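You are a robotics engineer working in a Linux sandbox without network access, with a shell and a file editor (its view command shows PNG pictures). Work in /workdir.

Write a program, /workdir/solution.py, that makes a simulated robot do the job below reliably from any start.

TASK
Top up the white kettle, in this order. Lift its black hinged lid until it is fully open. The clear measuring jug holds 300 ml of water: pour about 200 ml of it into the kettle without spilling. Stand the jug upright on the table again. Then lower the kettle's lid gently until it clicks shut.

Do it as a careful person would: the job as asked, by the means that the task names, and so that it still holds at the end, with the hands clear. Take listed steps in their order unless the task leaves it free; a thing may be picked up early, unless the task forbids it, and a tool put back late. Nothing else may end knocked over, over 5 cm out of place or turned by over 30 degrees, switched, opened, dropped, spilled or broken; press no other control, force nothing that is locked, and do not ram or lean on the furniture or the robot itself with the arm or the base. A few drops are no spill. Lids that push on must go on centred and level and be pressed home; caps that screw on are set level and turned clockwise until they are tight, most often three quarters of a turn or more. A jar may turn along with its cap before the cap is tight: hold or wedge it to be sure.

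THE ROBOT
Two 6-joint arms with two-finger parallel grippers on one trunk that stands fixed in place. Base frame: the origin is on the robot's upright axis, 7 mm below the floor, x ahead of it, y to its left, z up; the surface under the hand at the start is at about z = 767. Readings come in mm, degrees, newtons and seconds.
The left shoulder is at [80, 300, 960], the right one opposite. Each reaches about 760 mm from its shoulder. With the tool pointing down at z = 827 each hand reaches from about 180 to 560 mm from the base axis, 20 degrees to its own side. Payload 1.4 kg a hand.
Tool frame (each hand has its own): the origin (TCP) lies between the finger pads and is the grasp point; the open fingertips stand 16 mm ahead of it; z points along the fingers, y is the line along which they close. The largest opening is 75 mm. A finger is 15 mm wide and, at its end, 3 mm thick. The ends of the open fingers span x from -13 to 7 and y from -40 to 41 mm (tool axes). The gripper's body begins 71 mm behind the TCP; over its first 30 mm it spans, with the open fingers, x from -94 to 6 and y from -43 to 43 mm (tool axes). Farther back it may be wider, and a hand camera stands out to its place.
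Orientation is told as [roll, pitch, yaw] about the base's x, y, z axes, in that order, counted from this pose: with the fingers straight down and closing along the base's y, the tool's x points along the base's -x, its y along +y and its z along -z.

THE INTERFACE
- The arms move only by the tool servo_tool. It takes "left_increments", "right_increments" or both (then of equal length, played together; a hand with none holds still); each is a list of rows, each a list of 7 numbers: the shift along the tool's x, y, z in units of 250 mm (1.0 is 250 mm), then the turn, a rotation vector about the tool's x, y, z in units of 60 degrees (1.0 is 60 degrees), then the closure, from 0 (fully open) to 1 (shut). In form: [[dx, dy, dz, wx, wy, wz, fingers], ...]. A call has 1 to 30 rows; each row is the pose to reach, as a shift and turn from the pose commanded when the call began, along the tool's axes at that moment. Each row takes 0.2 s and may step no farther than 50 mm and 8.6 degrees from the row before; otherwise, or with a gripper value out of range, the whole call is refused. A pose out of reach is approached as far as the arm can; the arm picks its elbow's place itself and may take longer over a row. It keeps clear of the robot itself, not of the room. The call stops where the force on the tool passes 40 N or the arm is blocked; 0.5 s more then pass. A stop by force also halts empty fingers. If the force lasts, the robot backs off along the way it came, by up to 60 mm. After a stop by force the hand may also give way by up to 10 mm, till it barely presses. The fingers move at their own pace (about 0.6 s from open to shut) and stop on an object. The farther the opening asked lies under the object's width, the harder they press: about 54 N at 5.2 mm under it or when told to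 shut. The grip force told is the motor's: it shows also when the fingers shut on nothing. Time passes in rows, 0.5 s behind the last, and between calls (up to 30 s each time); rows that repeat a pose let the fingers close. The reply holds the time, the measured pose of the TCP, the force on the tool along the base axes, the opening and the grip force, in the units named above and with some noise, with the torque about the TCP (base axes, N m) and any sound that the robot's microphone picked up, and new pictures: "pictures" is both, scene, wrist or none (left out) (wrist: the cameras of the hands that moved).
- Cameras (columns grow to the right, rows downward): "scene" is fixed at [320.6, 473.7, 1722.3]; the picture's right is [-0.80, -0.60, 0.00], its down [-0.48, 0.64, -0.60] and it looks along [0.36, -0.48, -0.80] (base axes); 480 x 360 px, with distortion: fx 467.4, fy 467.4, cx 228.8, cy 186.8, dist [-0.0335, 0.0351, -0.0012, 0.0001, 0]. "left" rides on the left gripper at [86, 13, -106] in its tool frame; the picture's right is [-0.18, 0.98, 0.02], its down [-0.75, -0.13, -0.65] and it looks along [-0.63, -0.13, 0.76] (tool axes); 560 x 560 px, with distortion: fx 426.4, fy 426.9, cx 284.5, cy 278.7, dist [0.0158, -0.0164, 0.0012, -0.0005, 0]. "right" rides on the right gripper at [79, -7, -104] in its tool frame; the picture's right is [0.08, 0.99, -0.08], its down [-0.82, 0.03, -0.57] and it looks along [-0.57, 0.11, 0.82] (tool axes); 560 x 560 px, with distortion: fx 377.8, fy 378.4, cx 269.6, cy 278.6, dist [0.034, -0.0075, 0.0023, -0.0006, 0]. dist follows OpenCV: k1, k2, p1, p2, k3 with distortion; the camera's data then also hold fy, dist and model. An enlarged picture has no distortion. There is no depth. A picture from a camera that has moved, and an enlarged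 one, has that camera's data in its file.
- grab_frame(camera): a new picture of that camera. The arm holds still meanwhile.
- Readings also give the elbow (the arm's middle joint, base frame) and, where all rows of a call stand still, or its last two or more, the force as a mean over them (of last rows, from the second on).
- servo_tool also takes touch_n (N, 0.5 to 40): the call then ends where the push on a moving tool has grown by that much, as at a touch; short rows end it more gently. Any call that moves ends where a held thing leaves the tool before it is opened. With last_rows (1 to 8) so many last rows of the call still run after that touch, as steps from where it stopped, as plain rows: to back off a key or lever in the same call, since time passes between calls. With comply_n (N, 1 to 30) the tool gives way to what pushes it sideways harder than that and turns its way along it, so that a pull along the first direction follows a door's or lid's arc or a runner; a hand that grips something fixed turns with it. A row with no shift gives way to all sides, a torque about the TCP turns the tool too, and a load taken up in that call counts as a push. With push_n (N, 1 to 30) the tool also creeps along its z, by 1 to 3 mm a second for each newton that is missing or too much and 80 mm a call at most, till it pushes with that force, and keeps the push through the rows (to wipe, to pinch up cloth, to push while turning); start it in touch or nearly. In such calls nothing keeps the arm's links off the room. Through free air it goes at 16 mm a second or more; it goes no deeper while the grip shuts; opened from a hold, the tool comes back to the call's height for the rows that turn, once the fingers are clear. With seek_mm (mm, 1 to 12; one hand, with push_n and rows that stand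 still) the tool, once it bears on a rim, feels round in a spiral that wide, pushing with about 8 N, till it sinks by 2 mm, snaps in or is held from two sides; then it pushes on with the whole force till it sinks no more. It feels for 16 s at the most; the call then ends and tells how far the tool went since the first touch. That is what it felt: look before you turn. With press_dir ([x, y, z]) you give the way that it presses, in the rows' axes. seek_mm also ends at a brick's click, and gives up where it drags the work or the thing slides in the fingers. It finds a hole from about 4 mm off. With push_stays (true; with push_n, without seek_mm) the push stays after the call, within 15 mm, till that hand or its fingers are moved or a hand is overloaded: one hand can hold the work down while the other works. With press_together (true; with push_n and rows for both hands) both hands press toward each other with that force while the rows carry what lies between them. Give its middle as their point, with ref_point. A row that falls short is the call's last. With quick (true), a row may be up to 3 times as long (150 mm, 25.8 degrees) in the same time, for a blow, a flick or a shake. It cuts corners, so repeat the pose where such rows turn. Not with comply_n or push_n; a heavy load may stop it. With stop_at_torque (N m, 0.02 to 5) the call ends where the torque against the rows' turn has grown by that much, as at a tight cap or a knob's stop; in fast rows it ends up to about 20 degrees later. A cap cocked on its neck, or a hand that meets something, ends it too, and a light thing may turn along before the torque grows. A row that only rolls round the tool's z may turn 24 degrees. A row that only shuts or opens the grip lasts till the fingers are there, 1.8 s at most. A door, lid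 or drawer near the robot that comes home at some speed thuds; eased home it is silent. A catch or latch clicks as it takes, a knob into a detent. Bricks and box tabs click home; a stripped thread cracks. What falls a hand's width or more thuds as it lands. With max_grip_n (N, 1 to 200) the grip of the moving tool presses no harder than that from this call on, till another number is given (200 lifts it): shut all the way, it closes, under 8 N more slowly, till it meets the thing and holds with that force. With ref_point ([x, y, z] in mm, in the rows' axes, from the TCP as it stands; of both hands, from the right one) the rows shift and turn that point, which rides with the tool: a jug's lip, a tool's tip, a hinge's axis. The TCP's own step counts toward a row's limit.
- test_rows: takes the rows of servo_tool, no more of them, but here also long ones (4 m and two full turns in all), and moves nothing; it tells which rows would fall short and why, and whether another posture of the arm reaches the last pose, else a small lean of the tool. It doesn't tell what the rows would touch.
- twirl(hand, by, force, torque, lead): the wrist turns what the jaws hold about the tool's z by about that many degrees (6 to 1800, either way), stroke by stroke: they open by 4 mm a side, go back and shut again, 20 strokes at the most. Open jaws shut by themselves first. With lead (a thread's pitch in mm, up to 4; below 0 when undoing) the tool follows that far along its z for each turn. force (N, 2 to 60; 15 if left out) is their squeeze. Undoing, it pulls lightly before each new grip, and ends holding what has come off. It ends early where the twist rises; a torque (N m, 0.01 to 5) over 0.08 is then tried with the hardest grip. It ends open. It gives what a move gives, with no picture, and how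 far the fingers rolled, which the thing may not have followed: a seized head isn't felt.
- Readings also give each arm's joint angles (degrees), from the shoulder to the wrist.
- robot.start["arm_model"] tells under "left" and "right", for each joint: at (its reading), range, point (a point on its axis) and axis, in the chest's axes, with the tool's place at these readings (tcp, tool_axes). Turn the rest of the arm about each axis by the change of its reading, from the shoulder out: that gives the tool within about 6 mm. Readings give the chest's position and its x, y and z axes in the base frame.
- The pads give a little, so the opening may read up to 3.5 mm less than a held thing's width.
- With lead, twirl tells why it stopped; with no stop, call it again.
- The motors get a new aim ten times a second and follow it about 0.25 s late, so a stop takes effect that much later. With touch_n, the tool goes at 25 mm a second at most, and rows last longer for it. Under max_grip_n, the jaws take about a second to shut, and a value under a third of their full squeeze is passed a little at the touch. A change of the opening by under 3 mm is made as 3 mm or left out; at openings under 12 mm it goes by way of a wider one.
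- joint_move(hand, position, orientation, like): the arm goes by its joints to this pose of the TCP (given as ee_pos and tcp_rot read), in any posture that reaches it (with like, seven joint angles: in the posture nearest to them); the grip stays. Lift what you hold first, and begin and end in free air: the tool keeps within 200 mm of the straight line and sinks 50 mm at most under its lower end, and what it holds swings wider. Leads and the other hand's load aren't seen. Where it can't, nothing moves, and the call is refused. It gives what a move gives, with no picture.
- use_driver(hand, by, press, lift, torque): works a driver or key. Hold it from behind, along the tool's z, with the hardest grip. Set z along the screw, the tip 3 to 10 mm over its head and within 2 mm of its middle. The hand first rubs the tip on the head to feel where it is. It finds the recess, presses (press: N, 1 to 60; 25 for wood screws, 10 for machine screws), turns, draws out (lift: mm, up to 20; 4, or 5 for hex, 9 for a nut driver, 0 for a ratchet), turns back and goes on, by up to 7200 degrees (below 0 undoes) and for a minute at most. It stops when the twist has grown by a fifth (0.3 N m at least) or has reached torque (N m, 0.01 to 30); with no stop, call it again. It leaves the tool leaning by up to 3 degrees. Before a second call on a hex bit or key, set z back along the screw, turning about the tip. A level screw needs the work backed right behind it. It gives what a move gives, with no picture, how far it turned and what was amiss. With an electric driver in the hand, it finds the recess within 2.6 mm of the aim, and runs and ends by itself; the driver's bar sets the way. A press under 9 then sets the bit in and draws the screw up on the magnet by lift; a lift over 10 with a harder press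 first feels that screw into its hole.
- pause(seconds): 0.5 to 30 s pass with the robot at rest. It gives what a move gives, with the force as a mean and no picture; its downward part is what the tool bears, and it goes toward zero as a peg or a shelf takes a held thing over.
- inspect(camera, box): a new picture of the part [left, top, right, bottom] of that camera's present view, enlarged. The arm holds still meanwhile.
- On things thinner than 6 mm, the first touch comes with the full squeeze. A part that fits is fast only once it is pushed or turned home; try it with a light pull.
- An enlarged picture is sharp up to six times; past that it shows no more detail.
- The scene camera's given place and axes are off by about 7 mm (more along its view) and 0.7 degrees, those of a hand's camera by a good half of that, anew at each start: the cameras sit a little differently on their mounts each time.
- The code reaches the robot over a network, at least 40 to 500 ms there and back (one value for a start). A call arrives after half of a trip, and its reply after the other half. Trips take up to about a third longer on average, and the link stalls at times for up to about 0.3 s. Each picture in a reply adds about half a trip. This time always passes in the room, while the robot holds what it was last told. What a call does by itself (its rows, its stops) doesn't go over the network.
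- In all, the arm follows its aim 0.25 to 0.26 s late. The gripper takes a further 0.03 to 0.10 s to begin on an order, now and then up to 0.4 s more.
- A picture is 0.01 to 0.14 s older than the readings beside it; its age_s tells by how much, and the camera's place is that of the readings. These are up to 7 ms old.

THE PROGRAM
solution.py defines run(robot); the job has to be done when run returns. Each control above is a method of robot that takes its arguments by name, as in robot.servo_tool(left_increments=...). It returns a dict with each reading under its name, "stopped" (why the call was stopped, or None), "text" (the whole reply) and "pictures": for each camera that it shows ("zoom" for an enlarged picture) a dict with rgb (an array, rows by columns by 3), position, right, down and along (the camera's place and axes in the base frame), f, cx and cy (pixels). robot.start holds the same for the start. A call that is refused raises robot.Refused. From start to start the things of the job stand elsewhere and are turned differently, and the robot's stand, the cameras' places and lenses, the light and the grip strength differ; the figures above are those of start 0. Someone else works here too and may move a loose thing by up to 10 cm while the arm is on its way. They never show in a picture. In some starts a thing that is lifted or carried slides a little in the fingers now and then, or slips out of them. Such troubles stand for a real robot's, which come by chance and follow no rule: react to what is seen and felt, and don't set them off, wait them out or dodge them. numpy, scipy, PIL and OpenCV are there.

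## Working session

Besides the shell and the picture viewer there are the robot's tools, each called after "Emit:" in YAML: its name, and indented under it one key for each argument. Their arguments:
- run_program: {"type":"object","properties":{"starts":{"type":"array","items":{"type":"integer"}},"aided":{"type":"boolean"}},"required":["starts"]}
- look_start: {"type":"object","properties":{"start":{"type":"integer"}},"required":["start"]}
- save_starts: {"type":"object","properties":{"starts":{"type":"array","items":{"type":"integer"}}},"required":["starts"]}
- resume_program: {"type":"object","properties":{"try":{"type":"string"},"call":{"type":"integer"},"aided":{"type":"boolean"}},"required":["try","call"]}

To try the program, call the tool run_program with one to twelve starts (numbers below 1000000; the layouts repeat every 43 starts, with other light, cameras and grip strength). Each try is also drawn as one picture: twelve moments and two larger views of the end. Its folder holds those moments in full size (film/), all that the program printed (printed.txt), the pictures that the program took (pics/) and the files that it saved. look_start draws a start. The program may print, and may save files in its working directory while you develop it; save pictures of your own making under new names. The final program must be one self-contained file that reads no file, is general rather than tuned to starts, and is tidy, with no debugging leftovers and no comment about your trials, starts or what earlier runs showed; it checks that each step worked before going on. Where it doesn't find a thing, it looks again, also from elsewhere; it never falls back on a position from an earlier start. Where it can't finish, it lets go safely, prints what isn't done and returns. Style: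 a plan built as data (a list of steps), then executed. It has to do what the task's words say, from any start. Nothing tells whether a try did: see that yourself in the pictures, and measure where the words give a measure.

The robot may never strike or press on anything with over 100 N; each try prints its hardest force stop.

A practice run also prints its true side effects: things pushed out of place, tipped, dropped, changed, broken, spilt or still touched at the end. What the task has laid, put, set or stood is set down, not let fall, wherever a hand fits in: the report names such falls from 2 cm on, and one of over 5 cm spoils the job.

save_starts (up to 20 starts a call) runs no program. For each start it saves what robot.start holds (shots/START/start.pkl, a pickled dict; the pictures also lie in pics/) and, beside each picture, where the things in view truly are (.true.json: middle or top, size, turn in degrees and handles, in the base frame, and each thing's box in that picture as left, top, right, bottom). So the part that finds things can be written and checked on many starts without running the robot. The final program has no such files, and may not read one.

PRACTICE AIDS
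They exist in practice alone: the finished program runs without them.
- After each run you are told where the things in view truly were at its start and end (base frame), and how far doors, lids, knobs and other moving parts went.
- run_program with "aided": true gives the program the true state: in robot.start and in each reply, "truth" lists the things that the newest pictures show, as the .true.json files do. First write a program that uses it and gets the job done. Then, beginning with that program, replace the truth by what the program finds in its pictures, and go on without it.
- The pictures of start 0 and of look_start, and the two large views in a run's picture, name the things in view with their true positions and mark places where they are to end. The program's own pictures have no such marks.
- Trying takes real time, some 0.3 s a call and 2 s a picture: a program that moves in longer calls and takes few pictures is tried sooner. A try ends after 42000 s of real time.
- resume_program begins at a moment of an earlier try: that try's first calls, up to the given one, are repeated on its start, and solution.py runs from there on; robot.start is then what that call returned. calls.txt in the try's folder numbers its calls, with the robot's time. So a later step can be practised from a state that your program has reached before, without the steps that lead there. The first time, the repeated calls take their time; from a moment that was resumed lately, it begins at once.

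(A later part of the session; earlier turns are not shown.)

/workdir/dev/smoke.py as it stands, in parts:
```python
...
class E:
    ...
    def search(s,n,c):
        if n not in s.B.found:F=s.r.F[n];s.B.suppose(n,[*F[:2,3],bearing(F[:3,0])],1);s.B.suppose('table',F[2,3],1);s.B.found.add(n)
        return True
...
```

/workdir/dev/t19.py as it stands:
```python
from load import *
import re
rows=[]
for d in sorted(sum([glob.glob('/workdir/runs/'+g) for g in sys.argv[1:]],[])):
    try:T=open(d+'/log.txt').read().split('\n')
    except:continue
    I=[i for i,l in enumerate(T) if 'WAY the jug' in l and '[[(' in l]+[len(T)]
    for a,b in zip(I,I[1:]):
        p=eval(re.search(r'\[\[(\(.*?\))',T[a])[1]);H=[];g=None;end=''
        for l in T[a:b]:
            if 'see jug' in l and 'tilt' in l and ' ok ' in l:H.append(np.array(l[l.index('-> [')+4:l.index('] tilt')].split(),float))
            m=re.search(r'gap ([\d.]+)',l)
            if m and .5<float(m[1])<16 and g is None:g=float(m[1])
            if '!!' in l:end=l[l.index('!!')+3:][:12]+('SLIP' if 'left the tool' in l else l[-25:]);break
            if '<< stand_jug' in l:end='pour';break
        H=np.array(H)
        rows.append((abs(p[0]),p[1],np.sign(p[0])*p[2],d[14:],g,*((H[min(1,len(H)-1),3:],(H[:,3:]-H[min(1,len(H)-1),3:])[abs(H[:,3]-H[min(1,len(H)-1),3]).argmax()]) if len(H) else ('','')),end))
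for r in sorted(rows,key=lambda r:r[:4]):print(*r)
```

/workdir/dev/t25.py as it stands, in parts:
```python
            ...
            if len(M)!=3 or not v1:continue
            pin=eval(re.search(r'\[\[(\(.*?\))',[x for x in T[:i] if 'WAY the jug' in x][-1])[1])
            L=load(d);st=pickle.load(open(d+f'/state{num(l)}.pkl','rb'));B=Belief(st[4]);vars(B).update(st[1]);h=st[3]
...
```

```bash
cd /workdir/runs; python - <<'E'
import cv2,numpy as np
fs=['049_start653546/film/05_108s.png','049_start653546/pics/060_right.png','049_start653546/pics/061_zoom.png','049_start273161/pics/060_right.png','049_start273161/pics/061_zoom.png','049_start653546/pics/072_zoom.png']
ims=[]
for f in fs:
    im=cv2.imread(f);print(f,im.shape)
    if 'film' in f:
        h,w=im.shape[:2];im=im[int(h*.2):int(h*.85),int(w*.18):int(w*.67)]
    k=480/max(im.shape);im=cv2.resize(im,None,fx=k,fy=k,interpolation=cv2.INTER_CUBIC);o=np.zeros((480,480,3),'u1');o[:im.shape[0],:im.shape[1]]=im[:480,:480];ims.append(o)
cv2.imwrite('../dev/a.png',np.vstack([np.hstack(ims[:3]),np.hstack(ims[3:])]))
E
cd ../dev; python t19.py '03*' '04*' | cut -c1-150 | awk 'NR%2==0 || /SLIP/' | head -90
```

```text
049_start653546/film/05_108s.png (400, 640, 3)
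049_start653546/pics/060_right.png (560, 560, 3)
049_start653546/pics/061_zoom.png (358, 480, 3)
049_start273161/pics/060_right.png (560, 560, 3)
049_start273161/pics/061_zoom.png (358, 480, 3)
049_start653546/pics/072_zoom.png (358, 480, 3)
40 30 -1 031_start25 3.8 [0.1 1.1 1.5] [ 0.2 -0.3 -0.2] aim_jug Namealue in enclosing scope")
40 30 -1 032_start19 4.2 [-0.3  0.7  6.1] [-0.6 -0.1 -0.1] pour
40 30 -1 042_start677150 3.4 [ 5.4 -3.   6.9] [ 6.9  0.3 -2.6] pour
40 30 -1 043_start577575 3.8 [-0.3  1.6 -3.1] [ 0.8  0.3 -0.4] pour
40 30 -1 044_start19 4.5 [-0.   0.6  7.3] [-0.7 -0.1 -0.2] pour
40 30 -1 044_start25 3.8 [-0.   1.6  3.5] [-0.4  0.1 -0.3] pour
40 30 -1 047_start19 3.6 [-0.1  0.8  3.3] [-0.7  0.3 -0.6] pour
40 30 1 043_start577575 5.0 [-0.4  0.5  1.3] [ 0.2 -0.1  0.1] 
40 45 -1 032_start8 6.2 [ 0.7  0.  -3.8] [ 5.  -0.5 -0.8] pour
40 45 -1 036_start259918 7.0 [ 0.  -0.4  3.2] [0.8 0.3 0.6] pour
40 45 -1 042_start4313 8.0 [1.1 1.4 9.4] [-6.3 -0.2  4. ] pour
40 45 -1 043_start401905 6.0 [-0.2  0.7  2.7] [0.8 0.3 0.5] pour
40 45 -1 043_start587555 6.8 [ 0.5 -0.6  7.5] [-0.5  0.5 -0.5] pour
40 45 -1 043_start839373 6.5 [-0.8 -0.4  5.1] [-6.3  0.   3.3] pour
40 45 -1 044_start27 6.9 [-0.3 -0.   5.5] [-0.6 -0.2  0.1] pour
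40 45 -1 047_start27 6.6 [-1.4 -0.3  7.1] [-0.4  0.1 -0.7] pour
40 45 -1 048_start27 6.6 [-0.8 -0.4  5.7] [-0.3  0.1 -0.4] pour
40 45 -1 048_start890285 6.8 [-1.9 -0.3  9.4] [-0.8  0.4  0.5] pour
40 45 1 033_start37 6.7 [-1.4  0.3  4.4] [0.2 0.4 0.5] 
40 45 1 043_start964753 7.1 [ 0.3 -0.   1.4] [-0.4  0.5  1.6] pour
40 58 -1 032_start16 8.1 [ 0.2  0.7 -2.3] [ 3.  -0.6 -0.2] pour
40 58 1 030_start21 7.8 [-0.9  1.7  8.7] [0.3 0.6 0.2] pour
40 58 1 033_start28 8.8 [-1.   0.   5.1] [-0.6  0.6 -0.8] pour
40 58 1 034_start63 8.0 [ 1.7  0.1 -5.1] [ 0.9  0.2 -1.1] pour
40 58 1 034_start74 None   take_jug SetSLIP
40 58 1 034_start85 6.4 [ 3.   1.3 -0.9] [-5.6  0.   1. ] pour
40 58 1 036_start729328 9.5 [-0.6 -0.4  3.8] [0.3 0.  0. ] aim_jug Setboesn't show in the hand")
40 58 1 036_start729328 8.7 [-1.3 -0.6  2. ] [ 0.1 -0.1 -0.2] aim_jug Setboesn't show in the hand")
40 58 1 042_start729328 9.0 [-0.7 -0.9 -2.2] [-8.9  0.5 12.1] pour Setbackat the end of its reach')
40 70 1 030_start21 7.0 [-4.6 -0.8 10.2] [ 0.2 -0.6  0.5] 
55 30 -1 030_start14 None   take_jug SetSLIP
55 30 -1 034_start83 4.5 [ 0.7  0.5 -0.3] [-0.5  0.4 -0.1] pour
55 30 -1 048_start40 4.6 [-0.   0.6 -5.3] [ 0.6 -0.1  0.4] pour
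55 45 -1 034_start75 7.0 [-1.2  0.9  5.9] [0.3 0.3 0.9] pour
55 45 -1 042_start4300 7.3 [-0.7 -1.1  1.2] [0.3 0.1 0.8] pour
55 45 -1 044_start32 7.0 [-1.7  1.3  6.6] [-6.2  0.   5.4] aim_jug Setbat the end of its reach')
55 45 1 042_start729328 7.0 [-0.7 -1.4  3.1] [0.4 0.2 0.4] 
70 15 1 030_start17 4.6 [ 0.4 -0.3 -0.9] [ 0.2  0.  -0.1] 
70 30 -1 030_start14 4.8 [-0.8  0.7  4.4] [-0.9 -0.5  1.3] pour
70 30 -1 042_start4307 5.8 [0.5 0.6 0.2] [ 2.8  0.4 -2. ] pour
70 30 -1 046_start343749 4.3 [-2.6 -1.7  2.8] [-4.   0.7  1.1] pour
70 70 -1 042_start4321 6.1 [-0.2  0.   8.7] [ 0.2 -0.2  0. ] 
85 30 -1 031_start8 4.5 [0.1 0.6 0.6] [ 0.2 -0.1  0.2] bring_jug Naalue in enclosing scope")
85 30 -1 033_start41 4.7 [0.3 1.  0.9] [1.3 0.2 0.3] pour
85 30 1 033_start35 5.2 [ 0.2  0.4 -2.1] [-0.2 -0.1 -0.2] 
85 30 1 043_start839373 5.0 [-0.2  0.6 -3.9] [-0.2  0.5  1.7] 
100 15 -1 031_start22 4.2 [0.  1.3 1.2] [ 0.1 -0.2 -0.1] bring_jug Naalue in enclosing scope")
100 30 -1 034_start65 4.9 [-0.2  0.9 -3.1] [-0.4  0.  -0.2] 
100 45 1 036_start729328 7.3 [ 0.2 -0.6  2.4] [-2.2 -0.3  0.3] 
100 65 -1 046_start343749 None   bring_jug Ses missed the jug's wall")
115 30 -1 030_start50 4.9 [-0.2  0.6 -2.9] [-0.1  0.  -0.1] 
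115 45 -1 030_start29 5.9 [ 1.1 -2.5  2.3] [-0.3  0.  -0.3] 
115 45 -1 042_start677150 5.5 [  1.7   1.1 -11. ] [0.3 0.  0.2] 
115 58 1 032_start23 6.8 [0.4 0.6 7.2] [-0.5 -0.1 -0.9] pour
115 58 1 036_start520589 6.8 [-0.4 -0.8  4.9] [-5.7 -0.9  7. ] pour
115 70 -1 030_start50 None   bring_jug SeSLIP
130 15 -1 030_start14 4.4 [ 0.1  0.5 -0.7] [-0.1  0.   0. ] 
130 30 -1 042_start4307 3.5 [ 0.5  0.5 -3.6] [-0.6  0.2 -0.3] 
130 30 1 034_start63 4.6 [ 0.2 -0.6 -0.9] [0.1 0.3 0.7] 
130 30 1 036_start259918 4.3 [-0.1  0.5 -2.8] [0.2 0.  1.1] 
130 30 1 043_start587555 4.4 [-0.8  0.7  4.2] [-0.3  0.2 -1.4] 
130 30 1 047_start25 4.2 [-0.5 -0.3 -5.1] [ 0.2 -0.2  0.2] pour
130 45 1 030_start29 5.9 [-2.1 -0.7 -1.6] [-6.8  7.6 -8.4] pour
130 45 1 034_start65 6.1 [-0.5  0.7  2.4] [-2.2  0.8  0.1] pour
130 45 1 043_start44731 6.1 [ 0.1  0.5 -1.2] [ 5.4 -0.4 -4.9] pour
130 45 1 044_start36 5.8 [-0.7  1.3  3.9] [-0.5  0.  -0.9] pour
130 45 1 047_start31 6.1 [-0.6  0.9  1.1] [-0.4 -0.2  0.6] pour
130 45 1 047_start36 5.8 [-1.3  1.2  2.9] [-0.6  0.5  0. ] pour
130 58 1 034_start76 8.3 [0.2 0.8 2.2] [-7.8 -2.   7.5] pour
130 65 1 043_start505818 5.0 [-1.5  0.4  8.5] [-0.9 -0.4  0.2] 
130 65 1 043_start839373 6.8 [ 0.6 -0.9  0.9] [ 0.3 -0.2  0.4] 
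145 58 1 046_start890285 None   bring_jug Se doesn't reach its goal")
145 65 1 042_start4313 4.6 [ 0.2 -2.   3.3] [0.1 0.2 0.7] 
145 65 1 048_start890285 5.0 [ 0.8 -1.   4.1] [-0.2  0.2 -1.8] 
145 70 1 042_start4300 4.5 [-0.7 -1.5 -1.5] [-0.3 -0.1 -0.4] 
```

View /workdir/dev/a.png

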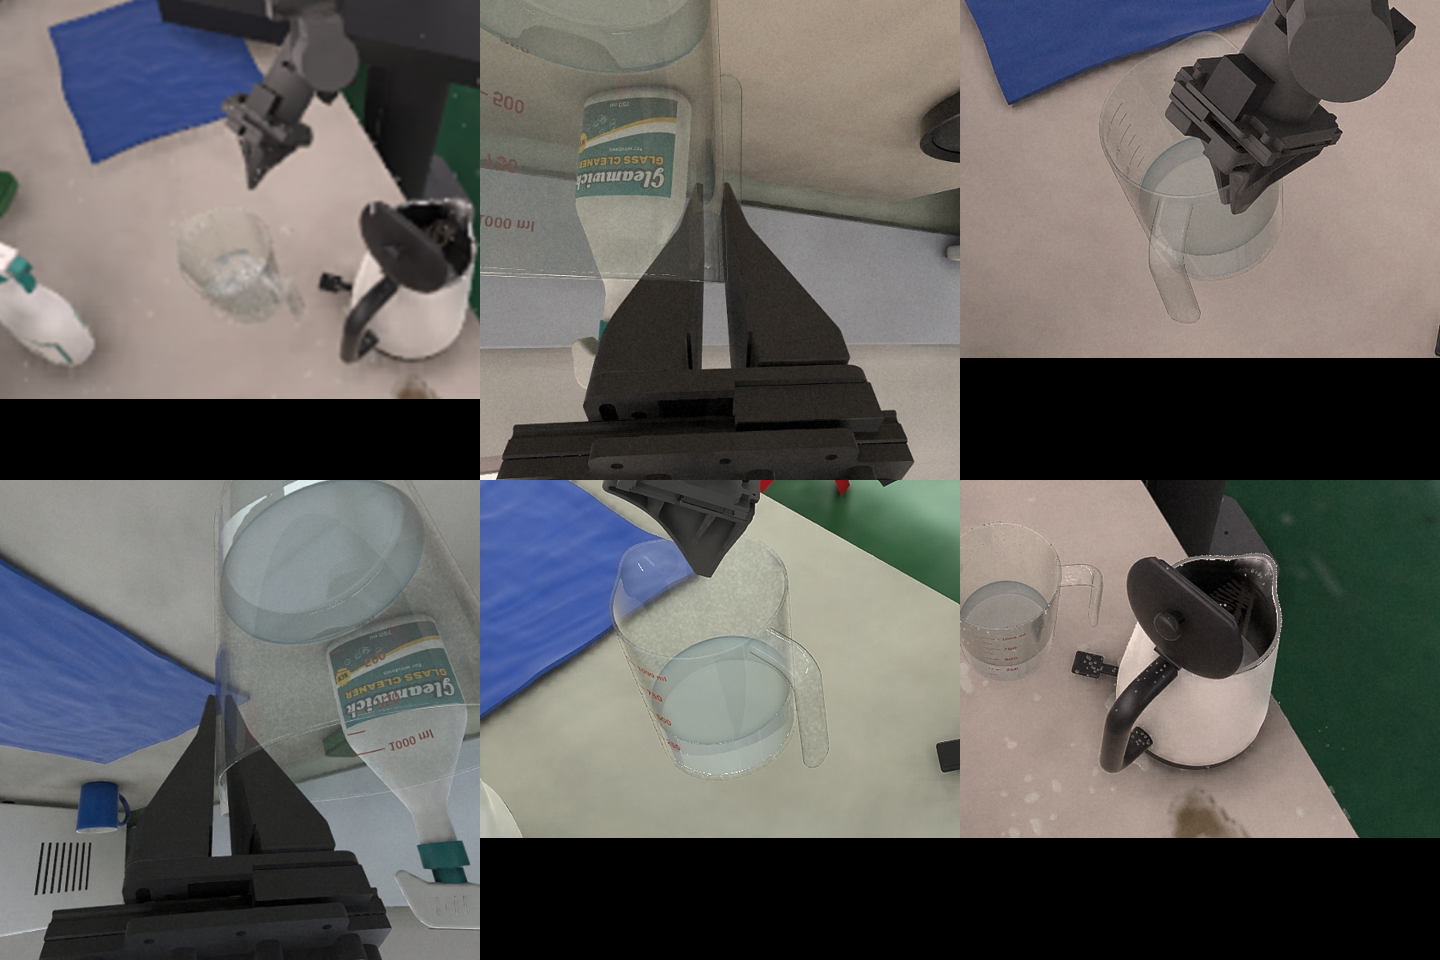

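```bash
cd /workdir/dev; cat tail.py; cat src/50_belief.py; grep -n -E "WAY|see jug|!!|gap" ../runs/030_start14/log.txt | sed -n 25,75p | cut -c1-230
```

```text
# ================= DEV
import pickle,time,traceback
np.set_printoptions(precision=1,suppress=True,linewidth=200)
_log=open('log.txt','w');_N=[0];TR={}
def log(*a): print(f'[{_N[0]}]',*a,file=_log,flush=True)
def tfr(n):
    t=TR[n];return shift(*t['centre'][:2],t['foot_top_z'][0])@about('z',t['yaw'])@shift(-31.5 if n=='kettle' else -15)
def tru():
    o=[]
    for n in('kettle','measuring jug'):
        if n in TR:o+=[n[0],tfr(n)[:3,3].round(),TR[n]['yaw'],TR[n]['tilt'] or '']
    return ' '.join(map(str,o+['lid',TR['kettle lid']['now']])) if 'kettle lid' in TR else ''
class Rec:
    def __init__(s,robot):
        s.r=robot;s.start=robot.start;s.Refused=robot.Refused;s.f=open('log.pkl','wb');pickle.dump(('start',{},robot.start),s.f);TR.update({t['name']:t for t in robot.start.get('truth',[])})
    def __getattr__(s,k):
        def f(**kw):
            _N[0]+=1;r=getattr(s.r,k)(**kw);pickle.dump((k,kw,r),s.f);s.f.flush();TR.update({t['name']:t for t in r.get('truth',[])});s.last=r
            x={k:v for k,v in r.items() if k not in s.start and k not in('truth','pictures','text') and 'allow' not in k and 'mean' not in k and v}
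            if x and k=='servo_tool':log('EXTRA',x)
            return r
        return f
def _wrap(cls,name,after):
    f=getattr(cls,name)
    def g(s,*a,**k):
        r=f(s,*a,**k);after(s,r,*a,**k);return r
    setattr(cls,name,g)
_F=[];_ff=open('fits.pkl','wb');_fg=open('frames.pkl','wb')
def _tr(s,r,name,camera,view,may_have_slid=True):
    B=s.belief;fs=_F[-1 if name in SIDE or not may_have_slid else -2:];fr,val,_=B.expect(name,camera);out=placed(s.looks_of(name).outline,fr,val,np.zeros(7))
    sh=np.s_[:] if name in SIDE else s.unhidden(camera,apply(B.camera(camera),out[:,:2].mean(1)));out=out[sh]
    pickle.dump((_N[0],name,camera,r,fr,val,sh,B.holder,fs[-1].score),_fg);_fg.flush()
    pickle.dump((_N[0],name,r,out,s.looks_of(name).faint),_ff);_ff.flush()
    if name in SIDE or fs[0].score==0:return
    log(' see',name,camera,'ok' if r else 'NO',*['%.2f/%.0f'%(f.match,f.score) for f in fs],fs[0].change,'->',*((B['hold'],'tilt %.1f'%tilt_of(B.frame('jug'))) if name=='jug' and B.holder else (B[name],'%.1f'%val)))
_wrap(Eyes,'fit',lambda s,r,*a:_F.append(r));_wrap(Eyes,'track',_tr)
def _pt(s,r,joints,*a,**k):
    q=np.reshape(joints,(-1,6))[-1];T=forward(s.hand,q);l=s.robot.last
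    log(s.hand[0],'t%.0f'%l['time_s'],T[:3,3].round(),'miss',s.tool[:3,3]-T[:3,3],np.degrees(s.joints-q),'gap',l[s.hand+'_finger_gap'],*(['TILT %.1f'%tilt_of(s.belief.frame('jug')),TR['measuring jug']['tilt']] if s.belief.holder and TR else ['lid',TR['kettle lid']['now']] if TR else []))
_wrap(Arm,'pass_through',_pt)
_bw=best_way
def best_way(ways,what):
    w=_bw(ways,what)
    if 'look' not in what:log('WAY',what,'%.1f'%w.cost,w.hand,[(c if np.ndim(c)==0 else [(int(AROUND[i]),int(LEAN[i]),int(FLIP[i])) for i in range(len(PINCHES)) if np.allclose(PINCHES[i],c)] or np.r_[c[:2,3],bearing(c[:3,0])].round()) for c in map(lambda c:c.item() if isinstance(c,np.generic) else c,w.choice or [])])
    return w
def _act(name):
    f=getattr(Job,name)
    def g(s,*a,**k):
        log('>>',name);t=time.process_time()
        try:return f(s,*a,**k)
        except Exception as e:log('!!',name,repr(e));raise
        finally:
            log('<<',name,'cpu%.0f'%(time.process_time()-t),tru(),'tab %.1f'%s.belief['table'])
            d={k:v for k,v in vars(s).items() if k not in('eyes','arms','arm','belief')}
            pickle.dump((d,vars(s.belief),{h:{k:v for k,v in vars(a).items() if k not in('robot','belief')} for h,a in s.arms.items()},s.arm.hand,s.eyes.robot.start),open(f'state{_N[0]}.pkl','wb'))
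    g.__name__=name;setattr(Job,name,g)
for _n in 'raise_arms find_things turn_kettle lift_lid bring_jug take_jug aim_jug pour stand_jug lower_lid press_lid turn_kettle_back recover'.split():
    if hasattr(Job,_n):_act(_n)
if 'PLAN' in globals():PLAN[:]=[s._replace(actions=[getattr(Job,a.__name__) for a in s.actions]) for s in PLAN]
def restore(robot,path):
    d,b,arms,h,start=pickle.load(open('/workdir/runs/'+path+'.pkl','rb'));robot.start=start;job=Job(robot);vars(job).update(d);vars(job.belief).update(b)
    for k in arms:vars(job.arms[k]).update(arms[k])
    job.arm=job.arms[h];return job
_run=globals().get('run')
def run(robot):
    try:globals().get('trial',_run)(Rec(robot))
    except Exception:log(traceback.format_exc());print('CRASH')
# ---------------------------------------------------------------- what the pictures add up to

PLAY = np.array([0.15, 0.15, 0.15, 0.25, 0.25, 0.25])
# How far the jug may shift and turn in the pinch: as the fingers shut, between two looks, and when it slides.
SWIVEL, CREEP, SLIDE = np.array([[3.5, 3.5, 2, 2.5, 2.5, 7], [0.3, 1, 1, 2.5, 0.3, 1], [2, 8, 8, 7, 1.5, 6]])


def read_tool(reading, hand):
    rotation = Rotation.from_euler("xyz", reading[hand + "_tcp_rot"], degrees=True).as_matrix()
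    return pose(rotation, reading[hand + "_ee_pos"]) @ about("y", 180)


class Belief:
    """Where the things are and how far the robot's own readings are off, kept by a Kalman filter.

    A joint's true angle is its reading, a lasting offset, and some play that changes as the arm moves.
    """

    def __init__(self, start):
        parts = {"table": [8], "kettle": [20, 20, 15], "lid": [1], "jug": [20, 20, 15], "level": [4],
                 "hold": [1] * 6, "scene camera": [4.5, 4.5, 11, 0.45, 0.45, 0.45]}
        self.mounts = {"scene": View(start["pictures"]["scene"]).frame}
        self.joints, self.gaps = {}, {}
        for hand in SIDE:
            parts |= {hand + " offset": [0.45, 0.55, 0.55, 2.6, 1.5, 2.6], hand + " play": PLAY,
                      hand + " camera": [2.4, 2.4, 6, 0.3, 0.3, 0.3]}
            self.mounts[hand] = inv(read_tool(start, hand)) @ View(start["pictures"][hand]).frame
            self.joints[hand] = inverse(hand, read_tool(start, hand))[0]
            self.gaps[hand] = start[hand + "_finger_gap"]
        ends = np.cumsum([len(spread) for spread in parts.values()])
        self.index = {part: np.arange(end - len(parts[part]), end) for part, end in zip(parts, ends)}
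        self.state, self.doubt = np.zeros(ends[-1]), np.diag(np.concatenate(list(parts.values())) ** 2)
        self.state[self.index["table"]] = TABLE_ABOUT
        self.state[self.index["level"]] = level_of(FILLED_ML)
        self.holder, self.hold, self.found = None, np.eye(4), set()

    def __getitem__(self, part):
        return self.state[self.index[part]].squeeze()

    def spread(self, part):
        return np.sqrt(self.doubt.diagonal()[self.index[part]]).squeeze()

    def suppose(self, part, value, spread):
        """Forget what was known of a part, and start from a guess."""
        index = self.index[part]
        self.doubt[index], self.doubt[:, index] = 0, 0
        self.state[index], self.doubt[index, index] = value, np.square(spread)

    def loosened(self, spreads):
        doubt = self.doubt.copy()
        for part, spread in spreads.items():
            doubt[self.index[part], self.index[part]] += np.square(spread)
        return doubt

    def moved(self, hand, tool):
        """Take in a new reading of a tool's pose."""
        joints, play = inverse(hand, tool)[0], self.index[hand + " play"]
        kept = np.exp(-norm(joints - self.joints[hand]))
        self.state[play] *= kept
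        self.doubt[play] *= kept
        self.doubt[:, play] *= kept
        self.doubt[play, play] += (1 - kept ** 2) * PLAY ** 2
        self.joints[hand] = joints

    def took_jug(self, hand):
        self.hold, self.holder = inv(self.frame(hand)) @ self.frame("jug"), hand
        self.suppose("hold", 0, SWIVEL)

    def left_jug(self):
        jug, self.holder = self.frame("jug"), None
        self.suppose("jug", [*jug[:2, 3], bearing(jug[:3, 0])], [5, 5, 4])

    def offsets(self, hand, state=None):
        state = self.state if state is None else state
        return np.radians(state[..., self.index[hand + " offset"]] + state[..., self.index[hand + " play"]])

    def true_joints(self, hand, state=None):
        return self.joints[hand] + self.offsets(hand, state)

    def frame(self, name, state=None):
        """The true pose of a hand or a thing."""
        state = self.state if state is None else state
        if name in SIDE:
            return forward(name, self.true_joints(name, state))
        if name == "jug" and self.holder:
            pinched = inv(self.hold)[:3, 3]
            pivot = shift(*pinched) @ about("z", bearing(pinched))  # x across the jug's wall, y along it
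            slid = pivot @ nudge(state[..., self.index["hold"]]) @ inv(pivot)
            return self.frame(self.holder, state) @ self.hold @ slid
        return self.stand(name, state)

    def stand(self, name, state=None):
        """The pose in which a thing stands, or last stood, on the table."""
        state = self.state if state is None else state
        x, y, yaw = np.moveaxis(state[..., self.index[name]], -1, 0)
        return shift(x, y, state[..., self.index["table"][0]]) @ about("z", yaw)

    def camera(self, camera, state=None):
        state = self.state if state is None else state
        mount = self.mounts[camera] @ nudge(state[..., self.index[camera + " camera"]])
        return self.frame(camera, state) @ mount if camera in SIDE else mount

    def expect(self, name, camera):
        """A thing's pose in a camera's frame, the value that shapes its outline, and how both follow the state."""
        states = self.state + 0.01 * np.eye(len(self.state) + 1, len(self.state), -1)
        frames = inv(self.camera(camera, states)) @ self.frame(name, states)
        if name in SIDE:
            values = np.full(len(states), self.gaps[name])
        else:
            values = states[:, self.index["lid" if name == "kettle" else "level"][0]]
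        return frames[0], values[0], np.c_[six_of(inv(frames[0]) @ frames[1:]), values[1:] - values[0]].T / 0.01

    def learn(self, name, camera, fit):
        """Take in the fit of an outline that was begun from what is expected now."""
        before = self.state
        first_frame, first_value, _ = self.expect(name, camera)
        for _ in range(3):
            frame, value, slopes = self.expect(name, camera)
            spread = slopes @ self.doubt @ slopes.T + FIT_NOISE
            gain = self.doubt @ slopes.T @ inv(spread)
            explained = np.r_[six_of(inv(first_frame) @ frame), value - first_value]
            self.state = before + gain @ (fit.change - explained + slopes @ (self.state - before))
        self.doubt = self.doubt + gain @ (inv(inv(spread) + fit.certainty) - spread) @ gain.T
        self.doubt = (self.doubt + self.doubt.T) / 2
45:[39]  see jug right ok 0.38/74 0.38/73 [ 1.8 -1.4  2.4  0.1 -0.6  0.  -0.8] -> [ 520.6 -112.4  354.4] 41.3
46:[40] r t102 [419. -84. 905.] miss [-0.2 -2.7 -2.9] [-0.2  0.2  0.3 -0.1 -0.2 -0. ] gap 75.1 lid 82.0
47:[41]  see jug scene ok 0.48/101 0.48/101 [ 0.1 -0.1  0.2  0.2  0.2 -0.   0.1] -> [ 520.6 -112.5  354.4] 41.4
48:[42]  see jug right ok 0.42/82 0.40/77 [-0.8 -1.9  1.4  0.3 -0.2 -0.3 -0. ] -> [ 520.  -112.8  354.4] 41.4
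49:[43] r t107 [ 475. -147.  934.] miss [-0.4  0.2  1.1] [-0.  -0.3  0.2 -0.   0.2  0.1] gap 41.4 lid 82.0
50:[44]  see jug scene ok 0.48/99 0.48/99 [ 0.1 -0.1  0.1  0.2  0.2 -0.   0.1] -> [ 520.  -112.9  354.4] 41.4
51:[45]  see jug right ok 0.44/63 0.44/64 [-1.  -2.6 -1.8 -0.3  0.3 -0.4  0.1] -> [ 519.8 -113.1  354.4] 41.4
52:[46] r t112 [ 474. -147.  892.] miss [-0.2  0.2 -1.1] [-0.1  0.   0.2 -0.2  0.2  0.4] gap 41.4 lid 82.0
53:[48] r t116 [ 474. -147.  933.] miss [ 0.2  0.2 -2.2] [-0.   0.3  0.  -0.   0.1  0.3] gap 4.4 TILT 0.2 1
54:[49]  see jug right ok 0.43/41 0.44/41 [-1.7 -0.1  0.1  0.1  0.5 -0.7  0. ] -> [-0.8  0.1  0.3  0.1  0.5 -0.7] tilt 0.8
55:[50]  see jug scene ok 0.44/66 [ 1.   3.4  1.2  0.  -0.3  0.   0. ] -> [-0.8  0.8  0.4  0.1  0.5 -0.7] tilt 0.6
56:[51] r t121 [ 446. -122.  930.] miss [ 0.1 -0.1 -3.7] [-0.1  0.5  0.  -0.1  0.1 -0.3] gap 4.4 TILT 0.4 1
57:[52]  see jug right ok 0.40/38 0.40/38 [-0.5 -0.9  0.2 -0.1  0.   0.1  0. ] -> [-1.   0.5  0.5 -0.   0.5 -0.7] tilt 0.5
58:[53]  see jug scene ok 0.43/64 [ 1.9 -0.   3.1  0.  -0.2 -0.1 -0. ] -> [-0.9  0.5  0.7 -0.   0.5 -0.7] tilt 0.2
59:[54] r t125 [ 446. -121.  906.] miss [-0.8  0.3 -0.7] [ 0.1 -0.1  0.3 -0.2  0.1 -0.3] gap 4.4 TILT 0.0 0
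60:[55] r t128 [ 446. -121.  884.] miss [0.2 1.2 9.2] [ 0.1 -0.6 -1.2  1.5  0.1 -0.3] gap 4.4 TILT 0.3 0
61:[56] r t130 [ 446. -121.  887.] miss [-0.6 -0.1  5.3] [ 0.1 -0.6 -0.2  0.6 -0.2 -0.3] gap 4.4 TILT 0.3 0
62:[57] r t132 [ 446. -121.  892.] miss [-0.1 -0.1  1.4] [ 0.  -0.2 -0.1  0.1 -0.  -0.2] gap 4.4 TILT 0.4 0
63:[59] r t136 [ 445. -122.  939.] miss [-0.3 -0.6 -1.1] [-0.   0.2 -0.1  0.1 -0.  -0.3] gap 40.3 lid 82.0
64:[60] r t139 [371. -95. 904.] miss [-0.7 -2.5 -0.9] [-0.1 -0.1  0.3  0.2 -0.2 -0.1] gap 74.4 lid 82.0
65:[61]  see jug scene ok 0.51/98 0.50/98 [ 0.3 -3.2 -0.2 -0.2 -0.5  0.   0.2] -> [476.2 -76.6  15.2] 41.5
66:[62]  see jug right ok 0.43/77 0.45/82 [-0.   3.8  2.9  0.  -0.2 -0.4  0.3] -> [474.9 -76.   14.9] 41.5
69:[62] WAY the jug 0.6 left [[(55, 30, -1)]]
70:[63] r t146 [ 255. -308. 1186.] miss [-1.6 -0.1  2.5] [-0.3 -0.4 -0.2  0.   0.5 -0.2] gap 74.4 lid 82.0
71:[64] l t151 [366. -52. 904.] miss [-0.4  1.4 -0.8] [ 0.   0.   0.1  0.3  0.1 -0.3] gap 72.5 lid 82.0
72:[65]  see jug scene ok 0.49/95 0.49/96 [ 0.4 -0.7 -0.  -0.1 -0.5  0.1  0.2] -> [475.1 -76.3  14.9] 41.5
73:[66]  see jug left ok 0.31/57 0.32/59 [-5.3 -7.8  3.1 -1.1  0.7 -0.4 -0.3] -> [474.  -76.6  14.8] 41.5
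74:[67] l t156 [493. -24. 932.] miss [-0.3 -1.2  2.8] [-0.  -0.4  0.2 -0.2 -0.3  0.2] gap 41.4 lid 82.0
75:[68]  see jug scene ok 0.48/60 0.47/60 [ 0.1 -0.3 -0.1 -0.3 -0.1  0.1 -0.1] -> [474.1 -76.7  14.8] 41.5
76:[69]  see jug left ok 0.45/52 0.45/52 [-0.5  0.2  0.9 -0.1  0.4 -0.4  0. ] -> [474.2 -76.6  14.7] 41.5
77:[70] l t161 [493. -24. 890.] miss [-1.5 -0.7 -1. ] [-0.1 -0.3  0.7 -0.5 -0.3  0.1] gap 41.4 lid 82.0
79:[72] !! take_jug Setback('the left arm stopped: stopped in row 10 (left hand): the held thing left the tool; the commanded pose is now the measured one')
82:[73] l t167 [504. -33. 951.] miss [-0.1 -0.1  0. ] [ 0.  -0.   0.1 -0.1 -0.1  0. ] gap 0.0 lid 82.0
83:[75] l t172 [503. -33. 996.] miss [-0.3  0.   2.4] [ 0.  -0.1 -0.4  0.3 -0.2  0.1] gap 40.0 lid 82.0
84:[76] l t176 [ 255.  308. 1186.] miss [-2.   0.   1.5] [ 0.1 -0.2 -0.4  0.3 -0.2 -0.4] gap 72.9 lid 82.0
87:[80]  see jug scene ok 0.50/98 0.50/98 [-0.8 -0.5  0.6 -0.1 -0.   1.8  0.2] -> [479.3 -78.1   7.8] 41.5
90:[81] l t189 [512.  19. 934.] miss [-3.1  1.6 -1.7] [ 0.1 -0.3  0.8  0.2 -0.4  0.1] gap 72.9 lid 82.0
91:[82]  see jug left ok 0.40/76 0.37/69 [-3.1 -0.8  1.1 -0.3 -0.2  0.   2.1] -> [478.4 -78.    7.8] 43.5
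92:[83]  see jug scene NO 0.30/18 0.37/23 [ 0.6 -1.1  0.3 -0.1  0.   0.2 -0. ] -> [478.4 -78.    7.8] 43.5
96:[83] WAY the jug 0.7 left [[(70, 30, -1)]]
97:[84] l t199 [369. -80. 905.] miss [-1.  -0.2 -0.6] [-0.  -0.1  0.2 -0.1 -0.2 -0.1] gap 72.9 lid 82.0
98:[85]  see jug scene ok 0.48/95 0.49/96 [ 0.9  1.1  0.5  0.2 -0.2 -0.1 -0.5] -> [478.6 -77.4   7.8] 43.2
99:[86]  see jug left ok 0.35/62 0.38/68 [-2.9 -3.2  1.4 -1.1  0.9  0.1 -1.4] -> [478.  -77.4   7.8] 42.5
100:[87] l t204 [490. -23. 932.] miss [ 1.1 -3.8  4.9] [-0.1 -0.3 -0.3 -0.5 -0.6  0.1] gap 38.9 lid 82.0
101:[88]  see jug scene ok 0.48/65 0.48/66 [ 0.8  0.8  0.   0.3 -0.4 -0.   0.2] -> [478.2 -77.1   7.8] 42.6
102:[89]  see jug left ok 0.45/46 0.40/41 [ 0.1  0.7 -0.2  0.   0.6  0.1 -0. ] -> [478.3 -77.1   7.8] 42.6
103:[90] l t209 [490. -22. 890.] miss [-1.4 -0.2 -0.5] [-0.  -0.2  0.5 -0.2 -0.4  0.1] gap 38.9 lid 82.0
104:[92] l t214 [488. -22. 931.] miss [-0.5  0.2 -2.4] [ 0.1 -0.1  0.6 -0.4 -0.2 -0.3] gap 4.8 TILT 0.3 1
105:[93]  see jug left ok 0.34/29 0.35/30 [-0.2 -1.3  1.5 -0.4  0.7  2.2  0. ] -> [-0.6  0.2  0.6 -0.4  0.7  2.1] tilt 1.1
106:[94]  see jug scene ok 0.47/36 [-0.3  1.9  0.5 -0.1  0.3 -0.2 -0. ] -> [-0.7  0.9  0.7 -0.5  0.8  2.1] tilt 1.2
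109:[94] WAY the kettle's mouth 0.8 left [-80]
```

```bash
cd /workdir/dev; cat > t20.py <<'E'
from load import *
import re
np.set_printoptions(precision=1,suppress=True,linewidth=200)
n=0;Z=[]
for d in sorted(glob.glob('/workdir/runs/0[2-4]*')):
    try:T=open(d+'/log.txt').read().split('\n')
    except:continue
    I=[i for i,l in enumerate(T) if 'WAY the jug' in l and '[[(' in l]+[len(T)]
    for a,b in zip(I,I[1:]):
        p=eval(re.search(r'\[\[(\(.*?\))',T[a])[1]);H=[];tl=[]
        for l in T[a:b]:
            if 'see jug' in l and 'tilt' in l and ' ok ' in l:H.append(np.array(l[l.index('-> [')+4:l.index('] tilt')].split(),float));tl.append(float(l.split('tilt')[-1]))
            if '!!' in l or '<< stand_jug' in l:break
        if len(H)<3:continue
        H=np.array(H)[1:];D=H-H[0];n+=1;k=norm(D[:,1:3],axis=1).argmax();Z.append(D[k,2])
        if norm(D[k,1:3])>2.5:print(d[14:],p,D[k],'tilt',tl[k+1])
print(n,'carries; along-wall creep percentiles',np.percentile(Z,[1,5,25,50,75,95,99]))
E
python t20.py
```

```text
020_start19 (40, 30, -1) [-2.9  3.2  2.   1.1  1.8 -1.3] tilt 61.6
021_start2 (40, 45, -1) [ 1.1 -2.9  0.3 -0.7 -0.4  0.4] tilt 0.7
021_start2 (40, 45, -1) [  4.5 -12.3  -9.4  -5.   -4.4   1.1] tilt 6.0
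021_start4 (-40, 58, -1) [-2.9 -1.  -4.4  0.2  1.6 -2.8] tilt 49.6
022_start3 (40, 45, -1) [ 0.5 -2.7 -0.9 -1.4  0.   0.1] tilt 0.2
022_start5 (-40, 58, -1) [-0.7 -0.9  3.9 -0.3  3.4  6.4] tilt 32.4
027_start5 (-40, 58, -1) [-8.  -8.5  0.  -3.2  3.3  2.8] tilt 1.7
030_start14 (70, 30, -1) [-5.1  3.5 -0.6  1.8  6.7  4.7] tilt 6.4
030_start14 (70, 30, -1) [-6.   0.7 -6.8 -0.3 -0.5  5.7] tilt 0.7
030_start17 (40, 58, 1) [-0.3  4.2 -3.  -1.4  2.7 -1.7] tilt 48.1
030_start18 (-40, 45, 1) [-0.8  2.1 -3.9  0.2 -1.   0.4] tilt 1.0
030_start29 (130, 45, 1) [ 2.1  5.3  0.8 -1.4  1.8 -6.9] tilt 33.3
032_start12 (40, 30, -1) [ -0.3   0.9 -13.8  -0.8  -1.    1.2] tilt 1.7
032_start16 (-40, 58, 1) [-0.6  3.3  2.6  2.9 -0.7  0. ] tilt 71.2
032_start19 (40, 30, -1) [-0.6  2.5  0.8 -0.2  0.  -0.1] tilt 71.2
033_start39 (130, 58, 1) [-0.5 -4.6  0.7  1.1 -0.8 -3.5] tilt 0.8
036_start520589 (-115, 58, -1) [-1.2  4.  -1.2 -5.3 -1.   7.1] tilt 70.9
037_start677150 (55, 45, -1) [-0.8  5.2 -1.6  2.2 -1.6 -1.2] tilt 0.8
042_start4307 (100, 65, -1) [-0.3 -2.5  0.3 -0.4 -0.1 -0.1] tilt 0.6
042_start4313 (40, 45, -1) [-2.1 -1.3 -4.  -6.2 -0.3  3.8] tilt 2.7
042_start4338 (130, 45, 1) [-0.2 -3.6  0.3  0.7  0.1 -1.3] tilt 0.4
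042_start729328 (40, 30, -1) [  0.1   4.1 -20.9  12.4  -2.7   0.5] tilt 4.1
043_start21009 (130, 30, 1) [  2.3  -9.6  -6.9   8.2   0.6 -12.1] tilt 4.2
043_start44731 (130, 45, 1) [-1.4 -3.   0.3  4.  -0.8 -4. ] tilt 70.2
043_start839373 (40, 45, -1) [ 0.   1.2 -3.8 -5.8  0.2  3.7] tilt 68.8
044_start19 (40, 30, -1) [-0.8  2.6  0.8 -0.5  0.  -0.4] tilt 0.8
044_start32 (55, 45, -1) [-7.2  5.5 -2.1 -6.2  0.   5.4] tilt 40.3
047_start19 (40, 30, -1) [-0.4  3.1  0.6 -0.3  0.2 -0.1] tilt 0.5
047_start31 (-130, 45, -1) [ 0.8  2.8  1.5 -2.1  0.5  2.8] tilt 67.9
048_start40 (55, 30, -1) [1.  2.8 0.2 0.1 0.5 5.5] tilt 0.4
048_start890285 (40, 45, -1) [-0.8  2.6 -1.  -0.4  0.2  0.4] tilt 68.2
164 carries; along-wall creep percentiles [-11.   -3.7  -0.1   0.2   0.5   1.2   2.4]
```

```bash
cd /workdir/dev; cat smoke.py; cat load.py; cat ed.py; diff <(cat ../solution.py) final_049.py && echo same
```

```text
# offline dry run: ideal robot, ideal eyes.  smoke.py SCATTER seeds...
import load as M,io,contextlib,traceback
from load import *
M.FRICTION=np.zeros(6);M.STIFFNESS=np.full(6,1e15)
class Fake:
    class Refused(Exception):pass
    def __init__(s,st):s.start=st;s.T={h:read_tool(st,h) for h in SIDE};s.n=0;s.picks=0;s.p=[];s.sp=99
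    def servo_tool(s,**k):
        (key,rows),=k.items();h=key.split('_')[0];rows=np.array(rows);assert len(rows)<=30;P=s.T[h]@nudge(rows[:,:6]*[250,250,250,60,60,60]);s.T[h]=T=P[-1];s.n+=1
        g=max(75*(1-rows[-1,6]),22 if norm(apply(inv(s.B.frame('kettle')),T[:3,3])-KNOB)<20 else 6)
        return {h+'_ee_pos':T[:3,3],h+'_tcp_rot':Rotation.from_matrix((T@about('y',180))[:3,:3]).as_euler('xyz',degrees=True),h+'_finger_gap':g,'stopped':None,'heard':'click'}
class E:
    def __init__(s,r,B):s.r,s.B=r,B;r.B=B
    def search(s,n,c):
        if n not in s.B.found:F=s.r.F[n];s.B.suppose(n,[*F[:2,3],bearing(F[:3,0])],1);s.B.suppose('table',F[2,3],1);s.B.found.add(n)
        return True
    def from_hand(s,h,n):i=s.B.index[h+' offset'];s.B.doubt[i,i]*=.1;return True
    def bare_table(s,c,p):return (norm(p[:,:2],axis=1)>400)&(s.r.g.random(len(p))<.8)
    def both_views(s,h,n):return {h:None,'scene':None}
    def __getattr__(s,k):return lambda *a,**k:True
M.Eyes=E;tj=Belief.took_jug
def took(s,h):R.picks+=1;tj(s,h)
lj=Job.lift_jug
def lift(s,g):
    i=abs(M.PINCHES-g).sum((1,2)).argmin();R.p.append('%s%d/%d'%(s.arm.hand[0],M.AROUND[i],M.LEAN[i]));lj(s,g)
Job.lift_jug=lift;import os;V=[]
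exec(os.environ.get('X',''),vars(M))
Belief.took_jug=took;sc=float(sys.argv[1]);ok=[]
for s in map(int,sys.argv[2:]):
    R=Fake(shot(s%43));R.g=g=np.random.default_rng(s);K,J=layout(s%43);z=g.normal(0,3)
    while 1:
        d=g.normal(0,4,(2,2));d[g.integers(2)]+=polar(g.uniform(.3,1)*sc,g.uniform(0,360),0)[:2];R.F={n:shift(*v,z)@F@about('z',g.normal(0,1+sc/8)) for n,F,v in zip(('kettle','jug'),(K,J),d)}
        if from_kettle(apply(inv(R.F['kettle'])@R.F['jug'],JUG_BALLS[:,:3]),0).min()>18:break
    o=io.StringIO()
    with contextlib.redirect_stdout(o):
        try:run(R)
        except Exception:print(traceback.format_exc()[-300:])
    t=o.getvalue().strip().split('\n')
    if len(t)>1:print(s,s%43,d.round().ravel(),t[0][:80],'|',t[-1][:28])
    else:ok.append(R.picks)
    V.append('%d:%s'%(s,','.join(R.p)))
print(*V)
print('clean',len(ok),'picks',np.bincount(ok))
import glob,json,pickle,sys,time
for _f in sorted(glob.glob('/workdir/dev/src/*.py')): exec(compile(open(_f).read(),_f,'exec'))
np.set_printoptions(precision=1,suppress=True,linewidth=170)
def truth(s):
    T={}
    for f in glob.glob(f'/workdir/shots/{s}/**/*.true.json',recursive=True):
        d=json.load(open(f));d=d['things'] if isinstance(d,dict) and 'things' in d else d
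        for t in d:T[t['name']]=t
    return T
def tframe(t,off): return shift(*t['centre'][:2],t['foot_top_z'][0])@about('z',t['yaw'])@shift(off)
def layout(s):
    T=truth(s);return tframe(T['kettle'],-31.5),tframe(T['measuring jug'],-15)
def shot(s): return pickle.load(open(f'/workdir/shots/{s}/start.pkl','rb'))
def load(path):
    f=open(path+'/log.pkl','rb');o=[]
    while True:
        try:o.append(pickle.load(f))
        except (EOFError,pickle.UnpicklingError):return o
def sheet(ims,cols,path='/workdir/dev/a.png'):
    ims=list(ims)+[ims[0]*0]*(-len(ims)%cols);cv2.imwrite(path,np.vstack([np.hstack(ims[i:i+cols]) for i in range(0,len(ims),cols)])[...,::-1])
def rpose(r,h): return pose(Rotation.from_euler('xyz',r[h+'_tcp_rot'],degrees=True).as_matrix()@np.diag([-1.,1,-1]),r[h+'_ee_pos'])
def draw(view,outline,faint,size=400,crop=True):
    P=view.pixels(outline[:,:2]);ok=view.holds(P.mean(1));p=P[ok].reshape(-1,2)
    lo,hi=(p.min(0)-8,p.max(0)+8) if crop and len(p) else (np.zeros(2),view.size)
    k=size/(hi-lo).max();o=(lo+hi)/2-size/k/2
    im=cv2.warpAffine(view.rgb,np.array([[k,0,-k*o[0]],[0,k,-k*o[1]]]),(size,size),flags=cv2.INTER_CUBIC)
    if not len(p):return im
    n,off,cl=view.edges_near(outline,4,faint);q=(cl*np.exp(-.5*off**2)).max(1)
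    for (a,b),m in zip((P[ok]-o)*k,q[ok]):
        a,b=a*.7+b*.3,a*.3+b*.7;cv2.line(im,tuple((a*8).astype(int)),tuple((b*8).astype(int)),(0,255,0) if m>.4 else (255,0,0),1,cv2.LINE_AA,3)
    return im
def replay(L):
    cmd={h:rpose(L[0][2],h) for h in SIDE}
    for n,(k,a,r) in enumerate(L):
        for h in SIDE:
            if k=='servo_tool' and h+'_increments' in a:
                rows=cmd[h]@nudge(np.array(a[h+'_increments'])[:,:6]*[250,250,250,60,60,60]);cmd[h]=rpose(r,h) if r['stopped'] else rows[-1]
                yield n,h,np.degrees(inverse(h,rows)[0]),np.degrees(inverse(h,rpose(r,h))[0]),r
"""usage: python ed.py <<'E'  with blocks: @@ file / old / == / new"""
import sys,glob,re
for blk in re.split(r'^@@ ',sys.stdin.read(),flags=re.M)[1:]:
    head,body=blk.split('\n',1);f,*fn=head.split();p,=glob.glob(f'/workdir/dev/src/{f}*');s=open(p).read()
    if fn:  # replace a whole def/class by name
        m,=re.finditer(r'^( *)(?:def|class) '+fn[0]+r'\b',s,flags=re.M);e=re.compile(r'\n+(?= {0,%d}[^ \n])|\n*\Z'%len(m[1])).search(s,m.end())
        body=body.rstrip('\n');s=s[:m.start()]+body+s[e.start() if body else e.end():]
    else:
        old,new=re.split(r'\n==\n?',body,maxsplit=1);new=new[:-1] if new.endswith('\n') else new
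        if s.count(old)!=1:print('FAILED',s.count(old),f,old[:70]);continue
        s=s.replace(old,new)
    open(p,'w').write(s)
same
```

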